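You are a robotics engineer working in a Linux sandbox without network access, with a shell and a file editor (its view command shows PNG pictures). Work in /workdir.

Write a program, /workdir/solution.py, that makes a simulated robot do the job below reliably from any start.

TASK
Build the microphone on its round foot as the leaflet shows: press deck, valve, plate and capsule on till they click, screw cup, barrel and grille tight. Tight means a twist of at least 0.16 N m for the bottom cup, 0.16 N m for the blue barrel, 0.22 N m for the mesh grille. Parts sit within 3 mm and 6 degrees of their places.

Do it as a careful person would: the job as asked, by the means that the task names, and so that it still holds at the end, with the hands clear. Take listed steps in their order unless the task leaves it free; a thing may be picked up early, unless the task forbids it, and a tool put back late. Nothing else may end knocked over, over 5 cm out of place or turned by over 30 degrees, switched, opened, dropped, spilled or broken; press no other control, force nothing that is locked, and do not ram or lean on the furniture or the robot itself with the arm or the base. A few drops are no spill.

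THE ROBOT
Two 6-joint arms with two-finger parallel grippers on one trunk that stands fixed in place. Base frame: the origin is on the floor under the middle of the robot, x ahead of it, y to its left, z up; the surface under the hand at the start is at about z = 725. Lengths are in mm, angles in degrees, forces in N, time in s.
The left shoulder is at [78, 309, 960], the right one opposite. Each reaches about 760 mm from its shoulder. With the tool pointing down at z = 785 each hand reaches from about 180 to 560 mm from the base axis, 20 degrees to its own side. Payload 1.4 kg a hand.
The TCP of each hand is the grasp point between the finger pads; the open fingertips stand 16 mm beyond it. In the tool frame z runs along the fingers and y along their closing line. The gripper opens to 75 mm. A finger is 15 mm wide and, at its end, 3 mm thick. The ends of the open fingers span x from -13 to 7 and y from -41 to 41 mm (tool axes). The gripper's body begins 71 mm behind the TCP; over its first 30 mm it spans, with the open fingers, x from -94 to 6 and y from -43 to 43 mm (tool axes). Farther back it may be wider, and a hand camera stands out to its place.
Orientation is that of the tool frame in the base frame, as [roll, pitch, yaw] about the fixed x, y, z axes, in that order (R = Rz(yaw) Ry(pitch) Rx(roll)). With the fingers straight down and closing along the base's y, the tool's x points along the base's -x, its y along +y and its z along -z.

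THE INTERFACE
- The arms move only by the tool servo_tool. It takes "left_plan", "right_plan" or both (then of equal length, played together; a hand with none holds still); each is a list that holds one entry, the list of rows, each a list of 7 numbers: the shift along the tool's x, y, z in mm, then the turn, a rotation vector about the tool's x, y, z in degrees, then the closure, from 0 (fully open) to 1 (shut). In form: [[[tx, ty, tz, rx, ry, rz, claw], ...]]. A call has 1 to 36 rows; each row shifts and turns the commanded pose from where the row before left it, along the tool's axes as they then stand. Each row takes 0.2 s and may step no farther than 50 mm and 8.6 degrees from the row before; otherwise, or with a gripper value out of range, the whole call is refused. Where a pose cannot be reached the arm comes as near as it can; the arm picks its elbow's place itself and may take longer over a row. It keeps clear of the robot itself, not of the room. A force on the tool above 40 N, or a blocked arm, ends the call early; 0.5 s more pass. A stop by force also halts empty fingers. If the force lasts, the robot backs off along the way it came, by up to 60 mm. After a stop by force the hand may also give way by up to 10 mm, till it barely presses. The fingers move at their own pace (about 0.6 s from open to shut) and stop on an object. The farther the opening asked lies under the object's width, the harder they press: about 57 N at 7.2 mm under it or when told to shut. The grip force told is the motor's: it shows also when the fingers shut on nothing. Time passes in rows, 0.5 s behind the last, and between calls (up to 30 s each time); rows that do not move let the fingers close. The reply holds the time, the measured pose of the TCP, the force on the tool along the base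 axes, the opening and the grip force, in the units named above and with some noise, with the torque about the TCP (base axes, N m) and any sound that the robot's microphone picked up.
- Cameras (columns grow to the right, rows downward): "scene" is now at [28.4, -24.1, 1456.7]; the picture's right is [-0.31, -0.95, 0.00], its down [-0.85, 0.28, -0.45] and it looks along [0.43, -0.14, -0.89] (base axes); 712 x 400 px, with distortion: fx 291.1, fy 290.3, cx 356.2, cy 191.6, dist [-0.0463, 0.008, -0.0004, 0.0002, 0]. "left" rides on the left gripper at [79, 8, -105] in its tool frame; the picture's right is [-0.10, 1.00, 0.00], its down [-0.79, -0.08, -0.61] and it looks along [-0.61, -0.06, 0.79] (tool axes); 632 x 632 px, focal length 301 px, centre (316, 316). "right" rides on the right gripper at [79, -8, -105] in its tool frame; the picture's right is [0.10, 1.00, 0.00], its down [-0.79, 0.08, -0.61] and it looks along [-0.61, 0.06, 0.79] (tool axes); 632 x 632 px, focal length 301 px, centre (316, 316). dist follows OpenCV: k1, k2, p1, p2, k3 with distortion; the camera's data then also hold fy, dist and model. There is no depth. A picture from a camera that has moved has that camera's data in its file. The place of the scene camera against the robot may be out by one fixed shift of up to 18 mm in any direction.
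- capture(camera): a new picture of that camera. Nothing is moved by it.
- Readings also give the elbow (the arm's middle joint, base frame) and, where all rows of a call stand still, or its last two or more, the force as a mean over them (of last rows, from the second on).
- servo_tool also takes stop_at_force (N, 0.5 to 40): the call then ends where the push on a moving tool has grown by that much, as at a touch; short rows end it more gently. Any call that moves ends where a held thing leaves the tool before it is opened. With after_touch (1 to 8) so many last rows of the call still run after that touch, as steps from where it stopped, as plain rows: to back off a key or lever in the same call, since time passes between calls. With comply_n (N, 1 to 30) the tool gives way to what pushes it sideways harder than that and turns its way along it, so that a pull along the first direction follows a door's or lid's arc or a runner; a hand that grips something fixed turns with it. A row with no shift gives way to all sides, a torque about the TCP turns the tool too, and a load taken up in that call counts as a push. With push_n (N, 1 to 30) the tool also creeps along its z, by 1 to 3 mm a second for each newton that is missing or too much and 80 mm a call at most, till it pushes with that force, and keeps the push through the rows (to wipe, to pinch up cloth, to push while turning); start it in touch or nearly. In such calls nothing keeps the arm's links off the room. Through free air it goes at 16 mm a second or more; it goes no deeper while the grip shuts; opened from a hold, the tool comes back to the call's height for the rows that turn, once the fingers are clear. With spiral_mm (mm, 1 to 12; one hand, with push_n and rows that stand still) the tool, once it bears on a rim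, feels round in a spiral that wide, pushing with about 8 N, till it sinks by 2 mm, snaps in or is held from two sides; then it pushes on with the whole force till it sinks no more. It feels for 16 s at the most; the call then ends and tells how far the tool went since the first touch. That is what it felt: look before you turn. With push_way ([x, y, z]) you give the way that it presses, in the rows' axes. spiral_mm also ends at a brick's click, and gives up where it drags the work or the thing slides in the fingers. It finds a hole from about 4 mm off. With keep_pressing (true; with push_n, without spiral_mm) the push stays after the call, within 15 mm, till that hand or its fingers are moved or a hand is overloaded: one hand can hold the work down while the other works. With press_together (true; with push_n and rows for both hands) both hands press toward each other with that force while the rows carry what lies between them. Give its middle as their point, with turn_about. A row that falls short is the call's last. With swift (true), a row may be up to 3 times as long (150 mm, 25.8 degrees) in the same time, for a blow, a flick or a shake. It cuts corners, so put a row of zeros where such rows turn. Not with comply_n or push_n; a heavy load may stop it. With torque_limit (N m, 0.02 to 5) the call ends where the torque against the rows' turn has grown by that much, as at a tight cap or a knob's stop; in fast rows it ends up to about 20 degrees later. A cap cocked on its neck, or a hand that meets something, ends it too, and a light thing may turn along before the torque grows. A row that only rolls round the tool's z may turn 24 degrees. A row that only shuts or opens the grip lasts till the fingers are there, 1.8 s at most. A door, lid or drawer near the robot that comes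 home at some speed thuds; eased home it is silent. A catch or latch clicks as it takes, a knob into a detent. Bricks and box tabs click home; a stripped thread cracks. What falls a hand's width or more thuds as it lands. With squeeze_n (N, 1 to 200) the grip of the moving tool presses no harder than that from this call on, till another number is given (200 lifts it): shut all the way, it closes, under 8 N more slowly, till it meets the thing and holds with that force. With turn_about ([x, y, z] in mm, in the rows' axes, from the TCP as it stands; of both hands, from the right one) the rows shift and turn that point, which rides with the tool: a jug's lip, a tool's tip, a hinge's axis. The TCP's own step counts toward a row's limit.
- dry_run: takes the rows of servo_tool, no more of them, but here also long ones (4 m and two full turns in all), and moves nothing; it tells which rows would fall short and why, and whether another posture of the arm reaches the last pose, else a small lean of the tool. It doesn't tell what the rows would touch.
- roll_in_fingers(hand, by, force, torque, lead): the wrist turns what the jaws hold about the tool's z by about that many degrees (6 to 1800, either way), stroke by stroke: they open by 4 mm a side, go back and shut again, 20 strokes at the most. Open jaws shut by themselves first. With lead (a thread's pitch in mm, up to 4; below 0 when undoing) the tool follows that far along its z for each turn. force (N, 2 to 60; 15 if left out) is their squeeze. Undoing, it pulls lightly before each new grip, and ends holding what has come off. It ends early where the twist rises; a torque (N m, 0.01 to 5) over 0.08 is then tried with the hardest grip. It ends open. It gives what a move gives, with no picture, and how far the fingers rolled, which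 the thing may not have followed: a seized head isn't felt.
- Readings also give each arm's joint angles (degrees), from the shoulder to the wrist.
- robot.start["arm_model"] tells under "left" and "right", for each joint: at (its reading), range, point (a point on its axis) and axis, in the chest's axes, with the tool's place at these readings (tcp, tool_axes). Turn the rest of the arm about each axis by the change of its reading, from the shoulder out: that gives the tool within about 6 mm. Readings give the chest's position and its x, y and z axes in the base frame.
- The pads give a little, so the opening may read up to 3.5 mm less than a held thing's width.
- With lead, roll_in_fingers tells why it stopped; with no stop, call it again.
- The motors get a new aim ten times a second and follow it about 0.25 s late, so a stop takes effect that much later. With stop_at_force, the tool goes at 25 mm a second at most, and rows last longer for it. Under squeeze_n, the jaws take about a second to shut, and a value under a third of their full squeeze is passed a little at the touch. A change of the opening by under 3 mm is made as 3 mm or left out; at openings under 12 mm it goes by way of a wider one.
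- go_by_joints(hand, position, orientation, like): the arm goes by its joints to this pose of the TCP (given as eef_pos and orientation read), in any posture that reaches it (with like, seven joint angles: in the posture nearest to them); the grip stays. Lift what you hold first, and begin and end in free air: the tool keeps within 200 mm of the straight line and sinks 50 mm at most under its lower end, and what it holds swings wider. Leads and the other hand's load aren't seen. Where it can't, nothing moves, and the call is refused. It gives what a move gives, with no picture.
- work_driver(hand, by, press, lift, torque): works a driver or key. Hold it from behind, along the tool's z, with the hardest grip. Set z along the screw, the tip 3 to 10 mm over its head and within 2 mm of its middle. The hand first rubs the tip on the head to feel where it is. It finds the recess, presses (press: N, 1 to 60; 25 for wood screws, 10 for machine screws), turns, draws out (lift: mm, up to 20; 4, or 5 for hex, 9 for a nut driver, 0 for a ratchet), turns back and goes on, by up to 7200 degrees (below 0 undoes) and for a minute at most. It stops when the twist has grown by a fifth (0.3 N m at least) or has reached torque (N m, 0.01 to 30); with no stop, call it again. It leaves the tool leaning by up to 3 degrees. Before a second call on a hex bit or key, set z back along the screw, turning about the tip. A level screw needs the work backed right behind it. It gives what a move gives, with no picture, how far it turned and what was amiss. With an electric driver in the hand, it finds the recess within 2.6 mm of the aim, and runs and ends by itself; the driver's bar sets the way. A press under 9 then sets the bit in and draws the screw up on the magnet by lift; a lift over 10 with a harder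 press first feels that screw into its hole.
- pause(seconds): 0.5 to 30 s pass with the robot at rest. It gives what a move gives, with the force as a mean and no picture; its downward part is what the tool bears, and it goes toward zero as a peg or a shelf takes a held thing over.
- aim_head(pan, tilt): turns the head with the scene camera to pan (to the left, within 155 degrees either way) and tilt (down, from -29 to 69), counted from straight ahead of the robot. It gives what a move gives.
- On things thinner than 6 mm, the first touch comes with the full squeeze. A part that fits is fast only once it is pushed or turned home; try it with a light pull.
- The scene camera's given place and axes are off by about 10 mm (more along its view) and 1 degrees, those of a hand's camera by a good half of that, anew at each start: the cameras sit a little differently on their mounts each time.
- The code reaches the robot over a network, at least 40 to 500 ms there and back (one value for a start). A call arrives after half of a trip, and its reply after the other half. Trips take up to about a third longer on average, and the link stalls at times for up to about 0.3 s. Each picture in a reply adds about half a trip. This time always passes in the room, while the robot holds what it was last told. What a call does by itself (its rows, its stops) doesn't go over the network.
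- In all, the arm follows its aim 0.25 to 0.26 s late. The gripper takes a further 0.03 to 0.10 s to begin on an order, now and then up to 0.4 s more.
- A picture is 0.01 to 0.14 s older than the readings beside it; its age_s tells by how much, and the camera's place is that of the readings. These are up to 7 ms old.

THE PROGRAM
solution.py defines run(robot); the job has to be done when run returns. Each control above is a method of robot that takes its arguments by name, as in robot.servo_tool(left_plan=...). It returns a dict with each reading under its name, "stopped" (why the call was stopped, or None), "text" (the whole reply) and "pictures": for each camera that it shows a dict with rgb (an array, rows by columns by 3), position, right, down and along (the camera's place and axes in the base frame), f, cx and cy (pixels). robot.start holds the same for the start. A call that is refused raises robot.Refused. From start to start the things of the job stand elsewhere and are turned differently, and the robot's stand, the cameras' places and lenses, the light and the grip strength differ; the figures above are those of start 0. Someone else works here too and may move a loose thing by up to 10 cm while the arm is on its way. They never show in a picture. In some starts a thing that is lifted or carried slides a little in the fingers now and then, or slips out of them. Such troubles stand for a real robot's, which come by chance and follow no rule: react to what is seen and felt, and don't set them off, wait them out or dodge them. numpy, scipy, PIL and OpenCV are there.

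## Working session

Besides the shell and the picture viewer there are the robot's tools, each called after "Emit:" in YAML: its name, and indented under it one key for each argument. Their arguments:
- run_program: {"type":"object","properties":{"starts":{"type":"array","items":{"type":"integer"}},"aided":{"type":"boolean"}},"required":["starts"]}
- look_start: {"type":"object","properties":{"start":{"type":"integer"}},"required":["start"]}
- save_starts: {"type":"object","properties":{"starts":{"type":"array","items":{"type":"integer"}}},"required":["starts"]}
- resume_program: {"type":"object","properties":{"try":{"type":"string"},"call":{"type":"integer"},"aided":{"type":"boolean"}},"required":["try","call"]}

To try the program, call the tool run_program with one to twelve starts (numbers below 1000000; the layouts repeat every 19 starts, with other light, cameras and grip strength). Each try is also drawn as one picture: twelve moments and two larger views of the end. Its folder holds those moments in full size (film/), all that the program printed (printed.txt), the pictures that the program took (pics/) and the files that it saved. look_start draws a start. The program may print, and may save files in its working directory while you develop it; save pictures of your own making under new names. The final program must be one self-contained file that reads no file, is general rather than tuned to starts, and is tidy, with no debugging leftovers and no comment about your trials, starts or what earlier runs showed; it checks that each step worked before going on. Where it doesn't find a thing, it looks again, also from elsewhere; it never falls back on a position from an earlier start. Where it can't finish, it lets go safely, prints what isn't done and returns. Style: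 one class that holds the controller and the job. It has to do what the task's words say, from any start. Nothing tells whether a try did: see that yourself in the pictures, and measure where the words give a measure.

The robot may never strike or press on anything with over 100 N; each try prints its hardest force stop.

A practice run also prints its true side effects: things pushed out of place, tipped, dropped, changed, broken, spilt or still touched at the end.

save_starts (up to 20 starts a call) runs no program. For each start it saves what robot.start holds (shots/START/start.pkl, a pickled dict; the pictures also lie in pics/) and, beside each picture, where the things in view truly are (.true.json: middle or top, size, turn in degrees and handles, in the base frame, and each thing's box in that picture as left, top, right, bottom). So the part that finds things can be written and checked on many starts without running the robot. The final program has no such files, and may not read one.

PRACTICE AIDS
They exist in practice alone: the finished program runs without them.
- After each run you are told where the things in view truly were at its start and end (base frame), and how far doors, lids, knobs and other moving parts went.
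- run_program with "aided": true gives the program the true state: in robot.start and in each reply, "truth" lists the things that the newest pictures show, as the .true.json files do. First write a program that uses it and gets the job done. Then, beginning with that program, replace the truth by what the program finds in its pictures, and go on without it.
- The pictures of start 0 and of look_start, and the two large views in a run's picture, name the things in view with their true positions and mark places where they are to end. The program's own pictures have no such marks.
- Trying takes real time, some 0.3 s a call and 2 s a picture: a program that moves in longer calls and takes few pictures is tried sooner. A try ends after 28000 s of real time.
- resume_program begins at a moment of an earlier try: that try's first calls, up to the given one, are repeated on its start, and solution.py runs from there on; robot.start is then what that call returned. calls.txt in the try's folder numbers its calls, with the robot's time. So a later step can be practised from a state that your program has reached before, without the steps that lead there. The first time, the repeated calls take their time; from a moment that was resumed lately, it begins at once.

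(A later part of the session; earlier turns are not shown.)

```bash
cd /workdir; ls -la src dev; wc -l src/*; cat src/a_geo* src/b_solid* src/c_parts*
```

```text
dev:
total 100
drwxr-xr-x 2 agent agent 4096 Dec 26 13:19 .
drwxr-xr-x 8 agent agent 4096 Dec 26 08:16 ..
-rw-r--r-- 1 agent agent 4703 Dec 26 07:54 ba.py
-rw-r--r-- 1 agent agent 1865 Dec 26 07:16 base0.py
-rw-r--r-- 1 agent agent 4203 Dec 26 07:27 base1.py
-rw-r--r-- 1 agent agent  723 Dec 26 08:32 build.py
-rw-r--r-- 1 agent agent  353 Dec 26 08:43 ed.py
-rw-r--r-- 1 agent agent 5588 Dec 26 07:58 exp1.py
-rw-r--r-- 1 agent agent 2505 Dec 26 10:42 fake.py
-rw-r--r-- 1 agent agent 6341 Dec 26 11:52 lib.py
-rw-r--r-- 1 agent agent 4629 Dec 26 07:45 off.py
-rw-r--r-- 1 agent agent 3509 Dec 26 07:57 p_head.py
-rw-r--r-- 1 agent agent 3014 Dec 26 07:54 shapes.py
-rwxr-xr-x 1 agent agent  370 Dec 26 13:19 show.sh
-rw-r--r-- 1 agent agent 9927 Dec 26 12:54 tail.py
-rw-r--r-- 1 agent agent 7226 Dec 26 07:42 vis.py
-rw-r--r-- 1 agent agent  636 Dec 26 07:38 viz.py

src:
total 116
drwxr-xr-x 2 agent agent  4096 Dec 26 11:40 .
drwxr-xr-x 8 agent agent  4096 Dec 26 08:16 ..
-rw-r--r-- 1 agent agent  7944 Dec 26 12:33 a_geo.py
-rw-r--r-- 1 agent agent  6024 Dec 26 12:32 b_solid.py
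-rw-r--r-- 1 agent agent  7880 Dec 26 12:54 c_parts.py
-rw-r--r-- 1 agent agent  7404 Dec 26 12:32 d_vision.py
-rw-r--r-- 1 agent agent  5639 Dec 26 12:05 e_search.py
-rw-r--r-- 1 agent agent 12460 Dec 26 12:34 m_est.py
-rw-r--r-- 1 agent agent  7481 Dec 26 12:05 m_find.py
-rw-r--r-- 1 agent agent 11213 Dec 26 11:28 n_move.py
-rw-r--r-- 1 agent agent  7313 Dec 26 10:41 o_plan.py
-rw-r--r-- 1 agent agent 15061 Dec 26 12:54 p_hand.py
-rw-r--r-- 1 agent agent  4441 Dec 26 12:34 r_job.py
  210 src/a_geo.py
  111 src/b_solid.py
  123 src/c_parts.py
  144 src/d_vision.py
   95 src/e_search.py
  238 src/m_est.py
  118 src/m_find.py
  192 src/n_move.py
  120 src/o_plan.py
  289 src/p_hand.py
   86 src/r_job.py
 1726 total
"""Builds the valve microphone on its round foot, as the leaflet shows.

The hand cameras find the parts by fitting edge models of them. The same fits feed a Kalman filter
that learns how far the arms and cameras truly are from their readings. Grasps and paths are
searched against the same models. Lengths are in mm, angles in degrees, forces in N.
"""
from contextlib import suppress
from functools import lru_cache
from types import SimpleNamespace as Record

import cv2
import numpy as np
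from scipy.spatial import ConvexHull
from scipy.spatial.transform import Rotation

HANDS = ("left", "right")
OTHER = {"left": "right", "right": "left"}
UP = np.array([0.0, 0.0, 1.0])
DOWN = np.diag([-1.0, 1.0, -1.0])
RAD = np.pi / 180
TABLE_Z = 725.0


# ---------------------------------------------------------------- geometry

def length(v):
    return np.linalg.norm(v, axis=-1)


def unit(v):
    return v / (length(v)[..., None] + 1e-12)


def skew(v):
    return np.array([[0, -v[2], v[1]], [v[2], 0, -v[0]], [-v[1], v[0], 0]])


def turn(axis, degrees):
    K = skew(np.eye(3)["xyz".index(axis)] if isinstance(axis, str) else unit(axis))
    angle = np.asarray(degrees, float)[..., None, None] * RAD
    return np.eye(3) + np.sin(angle) * K + (1 - np.cos(angle)) * (K @ K)


def frame(R=np.eye(3), p=(0, 0, 0)):
    T = np.zeros(np.broadcast_shapes(np.shape(R)[:-2], np.shape(p)[:-1]) + (4, 4))
    T[..., :3, :3], T[..., :3, 3], T[..., 3, 3] = R, p, 1
    return T


def rise(height):
    return frame(p=np.multiply.outer(height, UP))


def spin(degrees):
    return frame(turn("z", degrees))


def inv(T):
    back = np.swapaxes(T[..., :3, :3], -1, -2)
    return frame(back, -(back @ T[..., :3, 3:])[..., 0])


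def apply(T, points):
    if np.ndim(points) == 1:
        return T[..., :3, :3] @ points + T[..., :3, 3]
    return points @ np.swapaxes(T[..., :3, :3], -1, -2) + T[..., None, :3, 3]


def nudge(x):
    """The pose change given by a shift and a rotation vector."""
    return frame(cv2.Rodrigues(np.array(x[3:6], float))[0], x[:3])


def gap(T0, T1):
    """The shift and rotation vector, in base axes, that lead from T0 to T1."""
    return np.r_[T1[:3, 3] - T0[:3, 3], Rotation.from_matrix(T1[:3, :3] @ T0[:3, :3].T).as_rotvec()]


def blend(T0, T1, share):
    d = np.multiply.outer(share, gap(T0, T1))
    return frame(Rotation.from_rotvec(d[..., 3:]).as_matrix() @ T0[:3, :3], T0[:3, 3] + d[..., :3])


def adjoint(T):
    """Takes a small motion given in the frame T to the outer frame."""
    R = T[:3, :3]
    return np.block([[R, skew(T[:3, 3]) @ R], [np.zeros((3, 3)), R]])


def lean(a, b=UP):
    return np.degrees(np.arccos(np.clip((unit(a) * unit(b)).sum(-1), -1, 1)))


def swing(a, b):
    """The smallest rotation that takes direction a to direction b."""
    return turn(np.cross(a, b) + [1e-9, 0, 0], lean(a, b))


def heading(v):
    return np.degrees(np.arctan2(v[..., 1], v[..., 0]))


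def spread(shift, angle):
    """A pose covariance from the standard deviations of its shifts and angles."""
    return np.diag(np.r_[np.broadcast_to(shift, 3), np.broadcast_to(angle, 3) * RAD] ** 2)


# ---------------------------------------------------------------- the arms

SHOULDERS = {"left": np.array([60.0, 300, 960]), "right": np.array([60.0, -300, 960])}
LINKS = np.array([(0, 0, 0), (20, 0, 0), (0, 0, 264), (245, 0, 60), (74, 0, 0), (0, 0, 0)], float)
AXES = "zyyyzx"
FLANGE = frame(turn("y", 90), (166.3, 0, -44))
LIMITS = np.array([(-140, -88, -60, -88, -88, -118), (140, 118, 85, 88, 88, 118)], float)
BACKLASH = np.array([0.17, 0.06, 0.02, 0.04, 0.07, 0.05])
FRICTION = np.array([0.36, 0.88, 0.78, 0.5, 0.52, 0.5]) + BACKLASH
SAG = np.array([0, 0.04, 0.06, 0.35, 0.35, 0])
JERKINESS = np.array([0.9, 1.2, 1.8, 0, 0, 0])
STIFFNESS = np.array([80, 80, 80, 10, 10, 10]) * 1000 * RAD
DRIFT = spread(0.5, 0.12)
MOUNTS = {"left": nudge(np.r_[79, 8, -105, np.radians([-28.43, -31.37, 91.83])]),
          "right": nudge(np.r_[79, -8, -105, np.radians([-30.58, -27.78, 81.13])])}


def link_frames(hand, q):
    """The frames of the six links and of the tool."""
    frames = [frame(p=SHOULDERS[hand])]
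    for i, axis in enumerate(AXES):
        frames.append(frames[-1] @ frame(turn(axis, q[..., i]), LINKS[i]))
    return frames[1:] + [frames[-1] @ FLANGE]


def forward(hand, q):
    return link_frames(hand, q)[-1]


def inverse(hand, T, reach=1):
    """The joint angles for a tool pose; NaN where it is out of reach."""
    W = T @ inv(FLANGE)
    wrist = W[..., :3, 3] - SHOULDERS[hand]
    R = turn("z", -heading(wrist)) @ W[..., :3, :3]
    pitch = np.arctan2(-R[..., 2, 0], R[..., 0, 0])
    out = length(wrist[..., :2]) - LINKS[1, 0] - LINKS[4, 0] * np.cos(pitch)
    up = wrist[..., 2] + LINKS[4, 0] * np.sin(pitch)
    upper, fore = length(LINKS[2:4])
    bend = (out ** 2 + up ** 2 - upper ** 2 - fore ** 2) / (2 * upper * fore)
    bend = np.arccos(np.where(np.abs(bend) < reach, np.clip(bend, -1, 1), np.nan))
    shoulder = np.arctan2(out, up) - np.arctan2(fore * np.sin(bend), upper + fore * np.cos(bend))
    elbow = bend - np.arctan2(LINKS[3, 0], LINKS[3, 2])
    return np.degrees(np.stack([heading(wrist) * RAD, shoulder, elbow, pitch - shoulder - elbow,
                                np.arcsin(np.clip(R[..., 1, 0], -1, 1)),
                                np.arctan2(-R[..., 1, 2], R[..., 1, 1])], -1))


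def twists(hand, q):
    """The tool's motion about the base origin for one radian of each joint, joint by joint."""
    frames = link_frames(hand, q)
    axes = np.stack([T[..., :3, "xyz".index(a)] for T, a in zip(frames, AXES)], -2)
    points = np.stack([T[..., :3, 3] for T in frames[:6]], -2)
    return np.concatenate([np.cross(points, axes), axes], -1)


def joint_torques(hand, q, point, force):
    """The torques, in N mm, with which the joints exert a force at a point given in tool axes."""
    moment = np.cross(apply(forward(hand, q), np.asarray(point, float)), force)
    wrench = np.concatenate(np.broadcast_arrays(force, moment), -1)
    return (twists(hand, q) @ wrench[..., None])[..., 0]


def sag_levers(hand, q):
    """The lever of the hand's own weight about each joint, in units of 100 mm."""
    return joint_torques(hand, q, (-35, 0, -90), -UP) / 100


def joint_room(q):
    """How many degrees the joints are from their nearest limit."""
    return np.nan_to_num(np.minimum(q - LIMITS[0], LIMITS[1] - q).min(-1), nan=-90)


def tool_pose(hand, point, yaw=0, tilt=0):
    """A tool pose that is yawed from the line to the shoulder, then tilted forward from straight down."""
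    away = heading(np.asarray(point, float) - SHOULDERS[hand])
    return frame(turn("z", away + yaw) @ turn("y", -np.asarray(tilt)) @ DOWN, point)


def fill(corners, step):
    """Postures along straight joint moves between the corners."""
    pieces = [np.linspace(a, b, int(np.abs(b - a).max() / step) + 2)[1:] for a, b in zip(corners, corners[1:])]
    return np.vstack([corners[0], *pieces])


def paced(hand, path, step):
    """One posture of a path for each row: about a step apart, with a soft start and stop."""
    moves = length(np.diff(forward(hand, path)[:, :3, 3], axis=0))
    turns = np.diff(path, axis=0) @ [[1, 0, 0], [0, 1, 0], [0, 1, 0], [0, 1, 0], [0, 0, 1], [-1, 0, 0]]
    effort = np.maximum(np.maximum(moves / step, length(turns) / 7.5), np.abs(np.diff(path, axis=0)).max(1) / 9)
    gone = np.cumsum(np.r_[0, effort + 1e-6])
    speeds = np.r_[0.5, np.ones(int(gone[-1])), 0.5, 0.2]
    return np.c_[[np.interp(np.cumsum(speeds) / speeds.sum() * gone[-1], gone, joint) for joint in path.T]].T


REST = {hand: inverse(hand, tool_pose(hand, (300, SHOULDERS[hand][1] * 1.25, 960), tilt=5)) for hand in HANDS}
ARMS_APART = 35
WORK_ROOM = 105
STROKE = 150
PITCH = 1.5
FOOT_WEIGHT = 13
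PECKS = [(0, 0, 0), (0, 0, 0), (1.5, 0, 0), (-1.5, 0, 0), (0, 1.5, 0), (0, -1.5, 0)]
SURVEY = [(280, 320), (480, 280), (550, 200), (420, 140), (310, 190), (260, 240)]


# ---------------------------------------------------------------- solid models

CELL = 0.25


def lathe(profile, pose=np.eye(4), clear=False, shows=True):
    """A turned body. Its profile lists radius, height and how well a crease there shows."""
    corners = np.array([(*v, 1)[:3] for v in profile], float)
    steps = np.roll(corners[:, :2], -1, 0) - corners[:, :2]
    normals = unit(steps[:, ::-1] * [1, -1])
    rings, sides = [], []
    for k, corner in enumerate(corners):
        if corner[0] > 0:
            n = int(np.clip(corner[0] * 4, 12, 140))
            angles = (np.arange(n) + 0.37 * k) * 2 * np.pi / n
            rings.append(np.c_[angles, np.tile([*corner, *normals[k - 1], *normals[k]], (n, 1))])
        if normals[k, 0] > 0.05:
            n = max(1, int(length(steps[k]) / 1.6))
            along = np.outer((np.arange(n) + 0.5) / n, steps[k])
            sides.append(np.c_[corner[:2] + along, np.tile(normals[k], (n, 1))])
    radius, low, high = corners[:, 0].max(), corners[:, 1].min(), corners[:, 1].max()
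    inside = np.zeros((int((high - low + 16) / CELL), int((radius + 8) / CELL)), np.uint8)
    polygon = np.round((corners[:, :2] - [0, low - 8]) / CELL * 16 - 8).astype(np.int32)
    cv2.fillPoly(inside, [polygon], 1, shift=4)
    field = (cv2.distanceTransform(1 - inside, cv2.DIST_L2, 5) - cv2.distanceTransform(inside, cv2.DIST_L2, 5))
    return Record(planes=None, pose=pose, back=inv(pose), rings=np.vstack(rings), sides=np.vstack(sides),
                  field=(field + inside) * CELL, low=low - 8, clear=clear, shows=shows,
                  middle=apply(pose, UP * (low + high) / 2), radius=np.hypot(radius, (high - low) / 2))


def convex(corners, crease=1.0, shows=True, step=1.6):
    """The convex body spanned by the corners. One that doesn't show only hides what lies behind it."""
    corners = np.array(corners, float)
    hull = ConvexHull(corners)
    edges = []
    for i, j in ((i, j) for i, near in enumerate(hull.neighbors) for j in near if i < j):
        a, b = corners[np.intersect1d(hull.simplices[i], hull.simplices[j])]
        angle, n = lean(hull.equations[i, :3], hull.equations[j, :3]), max(1, int(length(b - a) / step))
        if angle > 0.5:
            points = a + np.outer((np.arange(n) + 0.5) / n, b - a)
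            edges.append(np.c_[points, np.tile([*unit(b - a), i, j, crease * (angle > 30)], (n, 1))])
    middle = (corners.min(0) + corners.max(0)) / 2
    return Record(planes=hull.equations, edges=np.vstack(edges), clear=False, shows=shows,
                  middle=middle, radius=length(corners - middle).max())


def box(xs, ys, zs, **options):
    return convex([(x, y, z) for x in xs for y in ys for z in zs], **options)


def body_distance(body, points):
    """The distance of points from a body, below zero inside it."""
    if body.planes is not None:
        return (points @ body.planes[:, :3].T + body.planes[:, 3]).max(-1)
    local = points @ body.back[:3, :3].T + body.back[:3, 3]
    row, column = (local[..., 2] - body.low) / CELL, np.hypot(local[..., 0], local[..., 1]) / CELL
    i, j = np.clip(row, 0, len(body.field) - 1), np.minimum(column, body.field.shape[1] - 1)
    return body.field[i.astype(int), j.astype(int)] + np.hypot(row - i, column - j) * CELL


def body_edges(body, eye):
    """The points, directions and weights of the creases and contours that a body turns to the eye."""
    if body.planes is not None:
        facing = body.planes[:, :3] @ eye + body.planes[:, 3] > 0
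        first, second = facing[body.edges[:, 6:8].astype(int)].T
        return body.edges[:, :3], body.edges[:, 3:6], np.where(first != second, 1, first * body.edges[:, 8])
    x, y, height = apply(body.back, eye)
    angle, r, z, crease, r0, z0, r1, z1 = body.rings.T
    c, s = np.cos(angle), np.sin(angle)
    out = x * c + y * s - r
    first, second = r0 * out + z0 * (height - z) > 0, r1 * out + z1 * (height - z) > 0
    edges = [np.c_[r * c, r * s, z, -s, c, 0 * s, np.where(first != second, 1, first * crease)]]
    r, z, nr, nz = body.sides.T
    grazing = (nr * r + nz * (z - height)) / (nr * np.hypot(x, y) + 1e-9)
    for side in (-1, 1):
        angle = np.arctan2(y, x) + side * np.arccos(np.clip(grazing, -1, 1))
        c, s = np.cos(angle), np.sin(angle)
        edges.append(np.c_[r * c, r * s, z, -nz * c, -nz * s, nr, np.abs(grazing) < 1])
    edges = np.vstack(edges)
    return apply(body.pose, edges[:, :3]), edges[:, 3:6] @ body.pose[:3, :3].T, edges[:, 6]


def hidden(shape, points, eye, margin=-0.15):
    """Which points the bodies of a shape, flat ones grown by a margin, hide from the eye."""
    rays, result = unit(eye - points), np.zeros(len(points), bool)
    for body in shape:
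        nearest = ((body.middle - points) * rays).sum(1)
        chord = body.radius ** 2 - ((points + nearest[:, None] * rays - body.middle) ** 2).sum(1)
        k = np.flatnonzero((chord > 0) & (nearest > -body.radius) & ~result)
        if body.clear or not len(k):
            continue
        if body.planes is not None:
            slope = rays[k] @ body.planes[:, :3].T + 1e-9
            meet = -(points[k] @ body.planes[:, :3].T + body.planes[:, 3] - margin) / slope
            leave = np.minimum(np.where(slope > 0, meet, np.inf).min(1), length(eye - points[k]))
            result[k] = np.where(slope < 0, meet, 0).max(1).clip(0) < leave
        else:
            enter, leave = (nearest[k] - np.sqrt(chord[k])).clip(0), nearest[k] + np.sqrt(chord[k])
            ahead = enter[:, None] + np.outer(leave - enter, np.linspace(0.06, 1, 40) ** 1.6)
            result[k] = body_distance(body, points[k, None] + ahead[..., None] * rays[k, None]).min(1) < -0.2
    return result


def outline(shape, eye):
    """The edges of a shape that can be seen from the eye."""
    points, directions, weights = map(np.concatenate, zip(*(body_edges(b, eye) for b in shape if b.shows)))
    k = np.flatnonzero(weights > 0)
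    k = k[~hidden(shape, points[k], eye)]
    return points[k], directions[k], weights[k]


# ---------------------------------------------------------------- the things of the job

ROUND = ("foot", "cup", "transformer", "valve", "barrel", "plate", "ring", "grille", "windscreen", "stand")

SHAPES = {
    "board": [box((-150, 150), (-340, 340), (11.9, 12), crease=0, step=6),
              box((-150, 150), (-340, 340), (0, 11.9), shows=False, step=60)],
    "foot": [lathe([(0, 0), (60, 0), (62, 2, 0), (62, 7, .5), (52.3, 14.3, .3), (8, 19.7, .2), (8, 34.8, .2),
                    (12.6, 34.8), (12.6, 40.4), (4.6, 40.4, .3), (4.6, 47.5, .3), (3.5, 49), (0, 49)])],
    "cup": [lathe([(0, 0), (16, 0), (23.5, 5.3), (23.5, 18), (19.8, 18, .5), (19.8, 27, .3), (19.3, 28),
                   (15.4, 28), (14.7, 27, .3), (14.7, 18), (0, 18)])],
    "transformer": [lathe([(0, 0), (13.2, 0), (13.9, .8, 0), (13.9, 12.1), (13.9, 18.3), (13.9, 21, .3),
                           (13, 22, .5), (0, 22)])],
    "deck": [lathe([(0, 0), (19.4, 0), (19.4, 15.3), (0, 15.3)]),
             lathe([(5.3, 15.3), (9, 15.3), (9, 22.3), (5.8, 22.3)], frame(p=(0, -8, 0))),
             *(box((s * 10.2, s * 15.2), (4.2, 12.4), (15.3, 29.5), crease=.5) for s in (-1, 1))],
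    "valve": [lathe([(0, 5.1), (8.9, 5.1), (8.9, 34.2, 0), (6.2, 37.5, 0), (1.6, 39.4, 0), (1.2, 42, 0), (0, 42)],
                    clear=True),
              lathe([(0, 10), (7.2, 10), (7.2, 10.9), (5, 10.9, .3), (5, 27.3, .3), (7.2, 27.3), (7.2, 28.2), (0, 28.2)]),
              lathe([(0, 31), (5.9, 31), (5.9, 34.5), (0, 34.5)]),
              lathe([(0, 0), (5, 0), (5, 10), (0, 10)], clear=True, shows=False)],
    "card": [box((-12, 12), (-.8, .8), (0, 60)), box((-5, 5), (-4, 4), (18, 26), crease=.5)],
    "barrel": [lathe([(21.5, 0), (23.5, 0), (23.5, 3.1), (23.5, 5.2), (23.5, 84), (23.5, 86), (23.5, 90.5),
                      (20.5, 90.5), (19.7, 108), (16.7, 108), (16.7, 100), (21.5, 88)])],
    "plate": [lathe([(0, 0), (15.1, 0), (15.1, 5.6), (19.4, 5.6), (19.4, 14.5), (2.7, 14.5), (2.7, 21.5, .5),
                     (2, 23, .5), (0, 23)])],
    "capsule": [lathe([(3.4, 0), (8.8, 0), (8.8, 10.6), (3.4, 10.6)]),
                lathe([(0, -5), (14.9, -5), (14.9, 5), (0, 5)], frame(turn("x", 90), (0, 0, 25)))],
    "ring": [lathe([(22, 0), (24.4, 0), (24.9, .6, 0), (24.9, 8.4, .3), (24.4, 9, .5), (22, 9, .5),
                    (21.3, 8.4, .3), (21.3, .6, 0)])],
    "grille": [lathe([(21.6, 0), (23.5, 0), (23.5, 12.4), (23.2, 52.4), (23.5, 56), (20.9, 59.9, 0),
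                      (13.9, 64.2, 0), (6, 65.7, 0), (0, 66), (0, 12.7), (21.6, 12.7)])],
    "windscreen": [lathe([(23, 0), (30, 0), (30, 47, 0), (27.8, 53.8), (0, 53.8), (0, 45), (23, 45)])],
    "rack": [box((-16, 16), (s * 1.1, s * 9.1), (0, 12)) for s in (-1, 1)],
    "stand": [lathe([(5.3, 0), (14, 0), (14, 8), (5.3, 8)])],
}


def part(width, grips, slant, on=None, seat=(0, 0, 0), entry=0, over=0, joint="drop", push=4, squeeze=200, thread=0, twist=0.3):
    """How a part is handled.

    grips: height on its axis and tool z of the pinch, best first. slant: the most that the tool may stand
    off its axis. seat: its place in the frame of the part that it goes on. entry, over: how far above the
    seat it first meets the work, and is clear of it. push: the force that takes it home."""
    return Record(**locals())


PARTS = {
    "foot": part(25.2, [(37.6, 3)], 50),
    "cup": part(47, [(12, 8), (13, 10.5)], 0, "foot", (0, 0, 40.4), 8.6, 9, "screw", thread=4.6),
    "transformer": part(27.8, [(17, 11), (19, 11), (12, 8)], 40, "cup", (0, 0, 18), 10, 10),
    "deck": part(38.8, [(10.5, 10.5), (11.5, 11.5)], 25, "cup", (0, 0, 28), 12, 12, "click", 28),
    "valve": part(17.8, [(27, 7), (25, 10), (25, 11.7)], 70, "deck", (0, -7.7, 17.2), 5.1, 13, "click", 22, 40),
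    "card": part(1.6, [(54, 8)], 20, "deck", (0, 8.3, 15.3), 14.2, 42),
    "barrel": part(47, [(76, 2), (66, 2), (54, 2)], 0, "cup", (0, 0, 18), 25.3, 86, "screw", thread=4.6),
    "plate": part(38.8, [(12.5, 12.5), (11.5, 11.5)], 15, "barrel", (0, 0, 102.4), 5.6, 6, "click", 28),
    "capsule": part(29.8, [(25, 7), (25, 11.5), (25, 13.5)], 90, "plate", (0, 0, 14.5), 8.5, 9, "click", 25),
    "ring": part(49.8, [(5.5, 12), (7, 12.5), (8, 13)], 25, "barrel", (0, 0, 90.5), 26.4, 67),
    "grille": part(47, [(30, 3), (40, 3)], 0, "barrel", (0, 0, 99.5), 17.4, 58, "screw", thread=4.6, twist=0.35),
    "windscreen": part(60, [(24, 3), (34, 3)], 20, "grille", (0, 0, 21), 36, 45, "drop", 8, 15),
}

# Sections of a finger: tool z, far and near tool x, thickness.
FINGER = [(16, -5.95, 5.95, 2.76), (-11.1, -26.2, 6.2, 7.5), (-45, -47.3, 7.1, 21.1)]


@lru_cache(maxsize=64)
def gripper(width):
    """The fingers at an opening, and what else of the hand can hide things."""
    bodies = [convex([(x, side * (width / 2 + y), z) for z, far, near, thick in FINGER[k:k + 2]
                      for x, y in ((far, 0), (near, 0), (near, thick), (far, thick / 3))], crease=0)
              for side in (-1, 1) for k in (0, 1)]
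    for body in bodies:
        body.edges = body.edges[(np.abs(body.edges[:, 5]) > 0.1) | (body.edges[:, 2] > 15)]
    roots = [box((-80, 10), (s * width / 2, s * (width / 2 + 26)), (-72, -44), shows=False) for s in (-1, 1)]
    return bodies + roots + [box((-94, 10), (-48, 48), (-200, -54), shows=False)]


# Balls that cover a finger (x, y from its pad, z, radius) and the rest of the hand, camera included.
FINGER_BALLS = np.array([(x, r, z, r) for z, far, r in ((14.6, -5.5, 1.4), (9, -9, 2), (2, -14, 2.6), (-8, -20, 3.6),
                                                        (-22, -29, 6), (-38, -42, 9), (-56, -78, 12))
                         for x in np.linspace(far, 6.5 - r, 3 + (z < -50))])
HAND_BALLS = np.array([*((x, y, -86, 18) for x in (-78, -44, -10) for y in (-28, 0, 28)),
                       *((x, 0, -64, 9) for x in (-72, -48, -24, -2)),
                       (-44, 0, -120, 35), (-44, 0, -166, 42), (84, 0, -111, 21), (50, 0, -128, 9), (15, 0, -143, 9)])
ARM_BALLS = [(1, (0, 0, 130), 45), (2, (0, 0, 0), 55), (2, (80, 0, 55), 42), (2, (160, 0, 60), 40),
             (3, (0, 0, 0), 42), (3, (70, 0, 60), 42)]

# What stands around the board: the robot's own platform and mast, the leaflet, and the clutter on both sides.
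SURROUNDINGS = [box((-200, 178), (-420, 420), (600, 895)), box((-60, 50), (-45, 45), (895, 1500)),
                box((745, 900), (-400, 400), (600, 1050)), box((330, 760), (350, 700), (600, 800)),
                box((330, 760), (-700, -392), (600, 756))]


def body_points(body):
    """Points spread over a body's surface."""
    if body.planes is not None:
        return body.edges[:, :3]
    angle, r, z = body.rings[:, :3].T
    sides = apply(spin(np.arange(0, 360, 45)), np.insert(body.sides[::3, :2], 1, 0, 1))
    return apply(body.pose, np.vstack([np.c_[r * np.cos(angle), r * np.sin(angle), z], *sides]))


@lru_cache(maxsize=None)
def model_of(name):
    """A thing's shape, points on its surface and on its hull, and a ball that holds it."""
    points = np.vstack([body_points(body) for body in SHAPES[name]])
    middle = (points.min(0) + points.max(0)) / 2
    ways = unit(np.random.default_rng(0).normal(size=(150, 3)))
    skin = points[np.unique(np.round(points / 6), axis=0, return_index=True)[1]]
    return Record(shape=SHAPES[name], middle=middle, radius=length(points - middle).max(), height=points[:, 2].max(),
                  skin=skin, hull=np.r_[points[np.unique((points @ ways.T).argmax(0))], skin[::len(skin) // 60 + 1]])


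def shape_distance(shape, points, limit):
    """The distances of points from a shape, as far as they are under the limit."""
    result = np.full(points.shape[:-1], float(limit))
    for body in shape:
        near = ((points - body.middle) ** 2).sum(-1) < (body.radius + limit) ** 2
        result[near] = np.minimum(result[near], body_distance(body, points[near]))
    return result
```

```bash
cd /workdir; cat src/n_move* src/o_plan*
```

```text
    # ------------------------------------------------------------ keeping clear

    def balls(self, hand, q, width):
        """The middles and radii of balls that cover the arm; the fingers' come first."""
        frames = [self.base(hand) @ T for T in link_frames(hand, q + self.bent(hand, q))]
        finger = FINGER_BALLS + [0, width / 2, 0, 0]
        local = np.vstack([finger, finger * [1, -1, 1, 1], HAND_BALLS])
        middles = [apply(frames[-1], local[:, :3])] + [apply(frames[k], np.array([p])) for k, p, _ in ARM_BALLS]
        return np.concatenate(middles, -2), np.r_[local[:, 3], [radius for _, _, radius in ARM_BALLS]]

    def room_at(self, points, skip=(), limit=85):
        """The distance of points from the table, its surroundings and all things that aren't held."""
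        room = np.minimum(points[..., 2] - TABLE_Z, shape_distance(SURROUNDINGS, points, limit))
        low, high = points.reshape(-1, 3).min(0), points.reshape(-1, 3).max(0)
        for name, thing in self.things.items():
            if name in skip or thing.holder in HANDS or thing.lost:
                continue
            middle = self.middle(name)
            if length(middle - middle.clip(low, high)) < limit + thing.radius:
                distance = shape_distance(thing.shape, apply(inv(self.pose(name)), points), limit)
                room = np.minimum(room, distance - 1.5 * (name != "board"))
        return room

    def clearance(self, hand, q, width, skip=(), carried=None):
        """How far the arm, and points that ride on the tool, are from all obstacles at each posture."""
        room, reachable = np.full(q.shape[:-1], -50.0), joint_room(q) > 3
        if reachable.any():
            middles, radii = self.balls(hand, q[reachable], width)
            if carried is not None:
                middles = np.concatenate([middles, apply(self.tool(hand, q[reachable]), carried)], -2)
                radii = np.r_[radii, np.zeros(len(carried))]
            room[reachable] = np.minimum((self.room_at(middles, skip) - radii).min(-1), 30)
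        return room

    def apart(self, hand, q, other_q):
        """How near the arm comes to the other arm, at each of its postures."""
        own, own_radii = self.balls(hand, q, 75)
        other, other_radii = self.balls(OTHER[hand], other_q, 75)
        distances = length(own[..., None, :] - other.reshape(-1, 3)) - own_radii[:, None]
        return (distances - np.resize(other_radii, distances.shape[-1])).min((-1, -2))

    def route(self, hand, goal, width):
        """A short path of postures to the goal; it goes round the other arm only while that holds something."""
        arm, other = self.arms[hand], self.arms[OTHER[hand]]
        carried = apply(self.things[arm.held].pose, self.things[arm.held].skin) if arm.held else None
        random = np.random.default_rng(0)
        lift = np.array([0, -1, 0.2, 0.5, 0, 0])
        choices = [np.array([arm.q, goal])]
        for k in range(400):
            shares = [[0.5], [0, 1], [0.2, 0.8]][k % 3]
            vias = [arm.q + share * (goal - arm.q) + lift * random.uniform(0, 35)
                    + random.normal(0, [1, 1, 1.2, 1.5, 0.5, 1]) * random.uniform(0, 18) for share in shares]
            choices.append(np.array([arm.q, *np.clip(vias, LIMITS[0] + 6, LIMITS[1] - 6), goal]))
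        choices.sort(key=lambda corners: length(np.diff(corners, axis=0) * [1, 1, 1, 0.7, 0.5, 0.3]).sum())
        best, best_margin = None, -np.inf
        for corners in choices:
            path = fill(corners, 3)
            room = self.clearance(hand, path, width, carried=carried)
            if other.held:
                room = np.minimum(room, self.apart(hand, path, other.q) - ARMS_APART + 22)
            gone = np.cumsum(np.r_[0, length(np.diff(self.tool(hand, path)[:, :3, 3], axis=0))])
            wanted = np.minimum(np.minimum(room[0] + gone / 6, room[-1] + (gone[-1] - gone) / 6) - 2, 22)
            if (room - wanted).min() > best_margin:
                best, best_margin = path, (room - wanted).min()
            if best_margin >= 0:
                break
        if best_margin < -8:
            raise RuntimeError(f"the {hand} hand finds no clear way")
        return best

    # ------------------------------------------------------------ moving

    def send(self, hand, aims, still=0, **options):
        """Leads the commanded pose through joint aims; False if the robot stopped or fell short."""
        arm, rows = self.arms[hand], []
        poses = forward(hand, np.vstack([arm.aim, *aims]))
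        for start, end in zip(poses, poses[1:]):
            step = gap(start, end) / [1, 1, 1, RAD, RAD, RAD]
            n = int(max(length(step[:3]) / 49.5, length(step[3:]) / 8.5)) + 1
            rows += [[*(step.reshape(2, 3) @ T[:3, :3] / n).ravel().tolist(), arm.closure]
                     for T in blend(start, end, np.arange(n) / n)]
        rows += [[0, 0, 0, 0, 0, 0, arm.closure]] * still
        arm.aim = aims[-1] if len(aims) else arm.aim
        for k in range(0, len(rows), 36):
            self.read(self.robot.servo_tool(**{hand + "_plan": [rows[k:k + 36]]}, **options))
            if self.reply["stopped"] or "out of reach" in self.reply["text"]:
                arm.aim, arm.way, arm.in_step = arm.motors, np.zeros(6), False
                return False
        return True

    def get_in_step(self, hand):
        """Rows only change the commanded pose, so after a stop it is set outright, in free air."""
        arm = self.arms[hand]
        aim = arm.q + self.lead(hand, arm.q, np.zeros(6))
        T = forward(hand, aim)
        angles = Rotation.from_matrix(T[:3, :3]).as_euler("xyz", degrees=True)
        try:
            self.read(self.robot.go_by_joints(hand=hand, position=T[:3, 3].tolist(), orientation=angles.tolist(),
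                                              like=self.reply[hand + "_joint angles"]))
        except self.robot.Refused:
            return
        arm.aim, arm.way, arm.in_step = aim, np.zeros(6), True

    def lead(self, hand, q, way):
        """How far the aim has to lead the soft joints to bear the load and to keep them sliding a way."""
        arm = self.arms[hand]
        bearing = joint_torques(hand, q, arm.load_point, UP * arm.load) / STIFFNESS
        friction = FRICTION + 0.13 * np.abs(bearing) * (arm.load > 0)
        return bearing + friction * way + np.eye(6)[1] * (0.013 * max(q[1], 0) * way[1] - 0.28)

    def follow(self, hand, path, still=0, smoothly=True, loads=None, **options):
        """Moves along postures; smoothly keeps what the aims stand off their usual lead at the start."""
        arm, aims, last = self.arms[hand], [], self.arms[hand].q
        bias = (arm.aim - arm.q - self.lead(hand, arm.q, arm.way)).clip(-0.4, 0.4) * smoothly
        for k, q in enumerate(path):
            moves = np.abs(q - last) > 0.1
            arm.way, last = np.where(moves, np.sign(q - last), arm.way), np.where(moves, q, last)
            arm.load, bias = arm.load if loads is None else loads[k], bias * np.where(moves, 0.5, 1)
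            aims.append(q + bias + self.lead(hand, q, arm.way))
            arm.q = np.where(np.abs(q - path[-1]) > 0.7, q, arm.q)
        return self.send(hand, aims, still, **options)

    def make_way(self, hand, path):
        """Sends the other arm to its rest if it stands in the way."""
        other = OTHER[hand]
        if not self.arms[other].held and self.apart(hand, path[::2], self.arms[other].q).min() < ARMS_APART:
            self.follow(other, paced(other, self.route(other, REST[other], self.arms[other].width), 45))

    def travel(self, hand, goal, opening=None):
        """Goes to a posture through free air, with the other arm out of the way."""
        arm = self.arms[hand]
        if not arm.in_step:
            self.get_in_step(hand)
        path = self.route(hand, goal, max(arm.width, opening or 0))
        self.make_way(hand, path)
        if opening is not None:
            arm.closure = 1 - opening / 75
        return self.follow(hand, paced(hand, path, 45), still=2, smoothly=False)

    def line(self, hand, T, step=20, still=2, **options):
        """Moves the tool straight to a pose, in rows of about a step."""
        start = self.tool(hand)
        n = int(max(length(gap(start, T)[:3]) / 5, length(gap(start, T)[3:]) / RAD / 2)) + 2
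        path = self.joints_for(hand, blend(start, T, np.linspace(0, 1, n)))
        path = path[np.minimum.accumulate(joint_room(path)) > 1]
        return len(path) > 1 and self.follow(hand, paced(hand, path, step), still, **options)

    def step_joints(self, hand, steps, rows=1):
        """Turns some joints a little; the others stay stuck in their friction."""
        arm = self.arms[hand]
        way = np.where(steps != 0, np.sign(steps), arm.way)
        slack, arm.way = 0.9 * (self.lead(hand, arm.q, way) - self.lead(hand, arm.q, arm.way)), way
        return self.send(hand, [arm.aim + slack + steps * (k + 1) / rows for k in range(rows)], still=2)

    def corrections(self, hand, T, point, dipping):
        """The joint steps toward a pose, sparing the jerky joints, and how far off the point is without them.

        When dipping, the shoulder's step is still to come, and what it will make good isn't counted."""
        here = self.tool(hand)
        about = adjoint(frame(p=-apply(here, point)))
        weights = np.r_[1, 1, 1 if dipping else 0.7, 1.1 / RAD, 1.1 / RAD, 0.8 / RAD]
        slopes = weights[:, None] * (about @ twists(hand, self.arms[hand].q).T * RAD)
        miss = weights * np.r_[apply(T - here, point), gap(here, T)[3:]]
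        options = []
        for used in np.ndindex(2, 2, 2):
            used = np.r_[used, 1, 1, 1] + np.eye(6)[1] * dipping > 0
            steps = np.linalg.lstsq(slopes * used, miss, rcond=1e-3)[0] * used
            options.append((length(miss - slopes @ steps) ** 2 + JERKINESS ** 2 @ used, steps))
        steps = min(options, key=lambda option: option[0])[1]
        left = miss - slopes[:, 1] * steps[1] * dipping
        return steps, max(length(left[:3]), length(left[3:]) / 2.5)

    def settle(self, hand, T, within, point=np.zeros(3), tries=6, dipping=False):
        """Brings a point of the tool to where it would be at the pose; gives the steps that are left."""
        for k in range(tries + 1):
            steps, miss = self.corrections(hand, T, point, dipping)
            if k == tries or miss < within * (1 + k / 8):
                return steps
            steps[1] *= not dipping
            self.step_joints(hand, 0.9 * steps.clip(-3, 3) * (np.abs(steps) > [0.1, 0.1, 0.1, 0.07, 0.1, 0.5]))

    def dip(self, hand, T, point, beyond):
        """Lines up from just above a pose, then comes down on it by the shoulder alone, which keeps the line."""
        step = self.settle(hand, T, 0.45, point, 8, dipping=True)[1]
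        reach = length((T[:3, 3] - SHOULDERS[hand])[:2])
        return self.step_joints(hand, np.eye(6)[1] * max(step + beyond / reach / RAD, 0.1), rows=3)

    def grip(self, hand, opening, squeeze=200):
        self.arms[hand].closure = float(np.clip(1 - opening / 75, 0, 1))
        self.send(hand, [], still=1, squeeze_n=squeeze)
        return self.arms[hand].width

    # ------------------------------------------------------------ choosing grasps and places

    def strain(self, hand, tools, width, heights, skip=(), least=0.9):
        """How awkward it is to come down to each tool pose; infinite where it can't be done."""
        result = np.full(len(tools), np.inf)
        q = self.joints_for(hand, rise(np.array(heights, float))[:, None] @ tools)
        k = np.flatnonzero(joint_room(q).min(0) > 3)
        if len(k):
            q = q[:, k]
            room = self.clearance(hand, q, width, skip)
            tight = 2 * (3 - room[0]).clip(0) + (12 - room[-1]).clip(0)
            result[k] = np.where(room.min(0) > least, tight, np.inf) + (
                length(tools[k, :2, 3] - SHOULDERS[hand][:2]) / 25 + (15 - joint_room(q).min(0)).clip(0)
                + np.abs(q[0, :, 4]) / 12 + np.abs(q[0, :, 5]) / 25)
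        return result

    def picks(self, name, pose):
        """The ways in which a hand can pinch a part at a pose, best first."""
        part, found = PARTS[name], []
        first = heading(pose[2, :3]) if name in ROUND or name == "deck" else 0
        spins = {"card": [0, 180], "capsule": [90, 270]}.get(name, first + np.arange(0, 360, 15))
        kinds = np.array([(rank, *grip, slant, angle) for rank, grip in enumerate(part.grips)
                          for slant in np.arange(-135, 136, 7.5) for angle in spins])
        rank, height, depth, slant, angle = kinds.T
        grasps = spin(angle) @ rise(height) @ frame(turn("y", -slant) @ DOWN) @ rise(-depth)
        tools = pose @ grasps
        steep, slope = lean(-tools[:, :3, 2]), np.abs(lean(tools[:, :3, 1]) - 90)
        for hand in HANDS:
            k = np.flatnonzero((steep < 62) & (slope < 25))
            for cramped, spare in enumerate((22, 14, 9)):
                opening = min(75, part.width + spare)
                cost = self.strain(hand, tools[k], opening, (0, 10, 25, 55))
                cost += 4 * rank[k] + steep[k] / 6 + slope[k] / 2 + 5 * cramped
                found += [Record(hand=hand, grasp=grasps[i], kind=(hand, rank[i], slant[i]), slant=slant[i],
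                                 opening=opening, cost=c) for i, c in zip(k, cost) if c < np.inf]
                k = k[cost == np.inf]
        return sorted(found, key=lambda pick: pick.cost)

    def place_of(self, name):
        """Where a part is on the stack, or is going to be."""
        if name in self.fitted:
            return self.pose(name)
        return self.place_of(PARTS[name].on) @ frame(p=PARTS[name].seat) if PARTS[name].on else frame(p=self.site)

    def seats(self, name):
        """The poses that a part may take on the stack."""
        turns = np.arange(0, 360, 180 if name == "card" else 10)
        return self.place_of(PARTS[name].on) @ frame(p=PARTS[name].seat) @ spin(turns)

    def seat_strain(self, name, hand, grasp, least=0.9):
        part, tools = PARTS[name], self.seats(name) @ grasp
        return self.strain(hand, tools, part.width + 8, (0, part.entry, part.over + 15), (name,), least)

    def free_spots(self, name):
        """Points on the bare table in front of the board where a part has room."""
        radius = self.things[name].radius
        spots = np.mgrid[230:480:20, -340:341:20, TABLE_Z:TABLE_Z + 1].reshape(3, -1).T
        front = apply(inv(self.things["board"].pose), spots)[:, 0] < -150 - PARTS[name].width / 2 - 12
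        spots = spots[front & (length(spots[:, :2] - self.site[:2]) > WORK_ROOM + radius)]
        room = np.min([length((spots - self.middle(n))[:, :2]) - t.radius for n, t in self.things.items()
                       if n not in (name, "board") and not t.lost], 0) - radius
        return spots[room > 15], (45 - room[room > 15]).clip(0) / 3

    def plan(self, name, just_aside=False):
        """The best next move for a part: a pick, and where to put it down if it can't be fitted from there."""
        part = PARTS[name]
        picks = self.picks(name, self.pose(name))
        kinds = list({pick.kind: pick for pick in reversed(picks)}.values())
        kinds.sort(key=lambda pick: pick.cost)
        ready = [] if just_aside else [pick for pick in (kinds if name != "card" else picks)
                                       if abs(pick.slant) <= part.slant][:24]
        for pick in ready:
            pick.total = pick.cost + self.seat_strain(name, pick.hand, pick.grasp).min() + abs(pick.slant) / 10
        if ready and min(pick.total for pick in ready) < np.inf:
            return min(ready, key=lambda pick: pick.total), None
        return self.staging(name, kinds)

    def staging(self, name, picks):
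        """A pick, and a pose on the table from which the part is better taken again."""
        part, (spots, crowding) = PARTS[name], self.free_spots(name)
        top = rise(part.grips[0][0] + part.grips[0][1]) @ frame(DOWN)
        upright = (frame(p=spots)[:, None] @ spin(np.arange(0, 360, 20))).reshape(-1, 4, 4)
        after = np.min([self.strain(hand, upright @ top, part.width + 14, (5, 55), (name,)).reshape(len(spots), -1).min(1)
                        + min(self.seat_strain(name, hand, top).min(), 90) for hand in HANDS], 0) + crowding
        options = []
        if name != "valve" and name != "capsule":
            k = np.repeat(after <= np.sort(after)[:60].max(initial=0), 18)
            for pick in [pick for pick in picks if abs(pick.slant) <= 75][:14]:
                cost = self.strain(pick.hand, upright[k] @ pick.grasp, min(75, part.width + 14), (0, 25, 55), (name,))
                cost += np.repeat(after, 18)[k] + pick.cost + abs(pick.slant) / 10
                options.append((cost.min(initial=np.inf), pick, upright[k][cost.argmin()] if len(cost) else None))
        if options and min(cost for cost, _, _ in options) < np.inf:
            return min(options, key=lambda option: option[0])[1:]
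        return self.laying(name, picks, spots, crowding)

    def laying(self, name, picks, spots, crowding):
        """A pick, and a pose in which the part lies so that a hand can turn it upright."""
        thing, options = self.things[name], []
        axis = self.pose(name)[:3, 2]
        flat = swing(axis, unit(axis * [1, 1, 0] + [1e-6, 0, 0]) - UP * (0.14 * (name == "capsule")))
        lying = frame(flat @ self.pose(name)[:3, :3]) @ frame(p=-thing.middle)
        lying = rise(-apply(lying, thing.skin)[:, 2].min()) @ lying
        poses = (frame(p=spots)[:, None] @ spin(np.arange(0, 360, 30)) @ lying).reshape(-1, 4, 4)
        for pick in picks[:6]:
            cost = self.strain(pick.hand, poses @ pick.grasp, pick.opening, (0, 25, 55), (name,))
            cost += np.repeat(crowding, 12) + pick.cost
            for way in range(12):
                k = 12 * cost[way::12].argmin() + way
                options += [(cost[k], pick, poses[k])] * int(cost[k] < np.inf)
        best, kept = None, thing.pose
        for cost, pick, pose in sorted(options, key=lambda option: option[0])[:24]:
            thing.pose = pose
            cost += min((p.cost for p in self.picks(name, pose) if abs(p.slant) <= 52.5), default=200)
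            if best is None or cost < best[0]:
                best = cost, pick, pose
        thing.pose = kept
        if best is None:
            raise RuntimeError(f"no hand can take the {name}")
        return best[1:]
```

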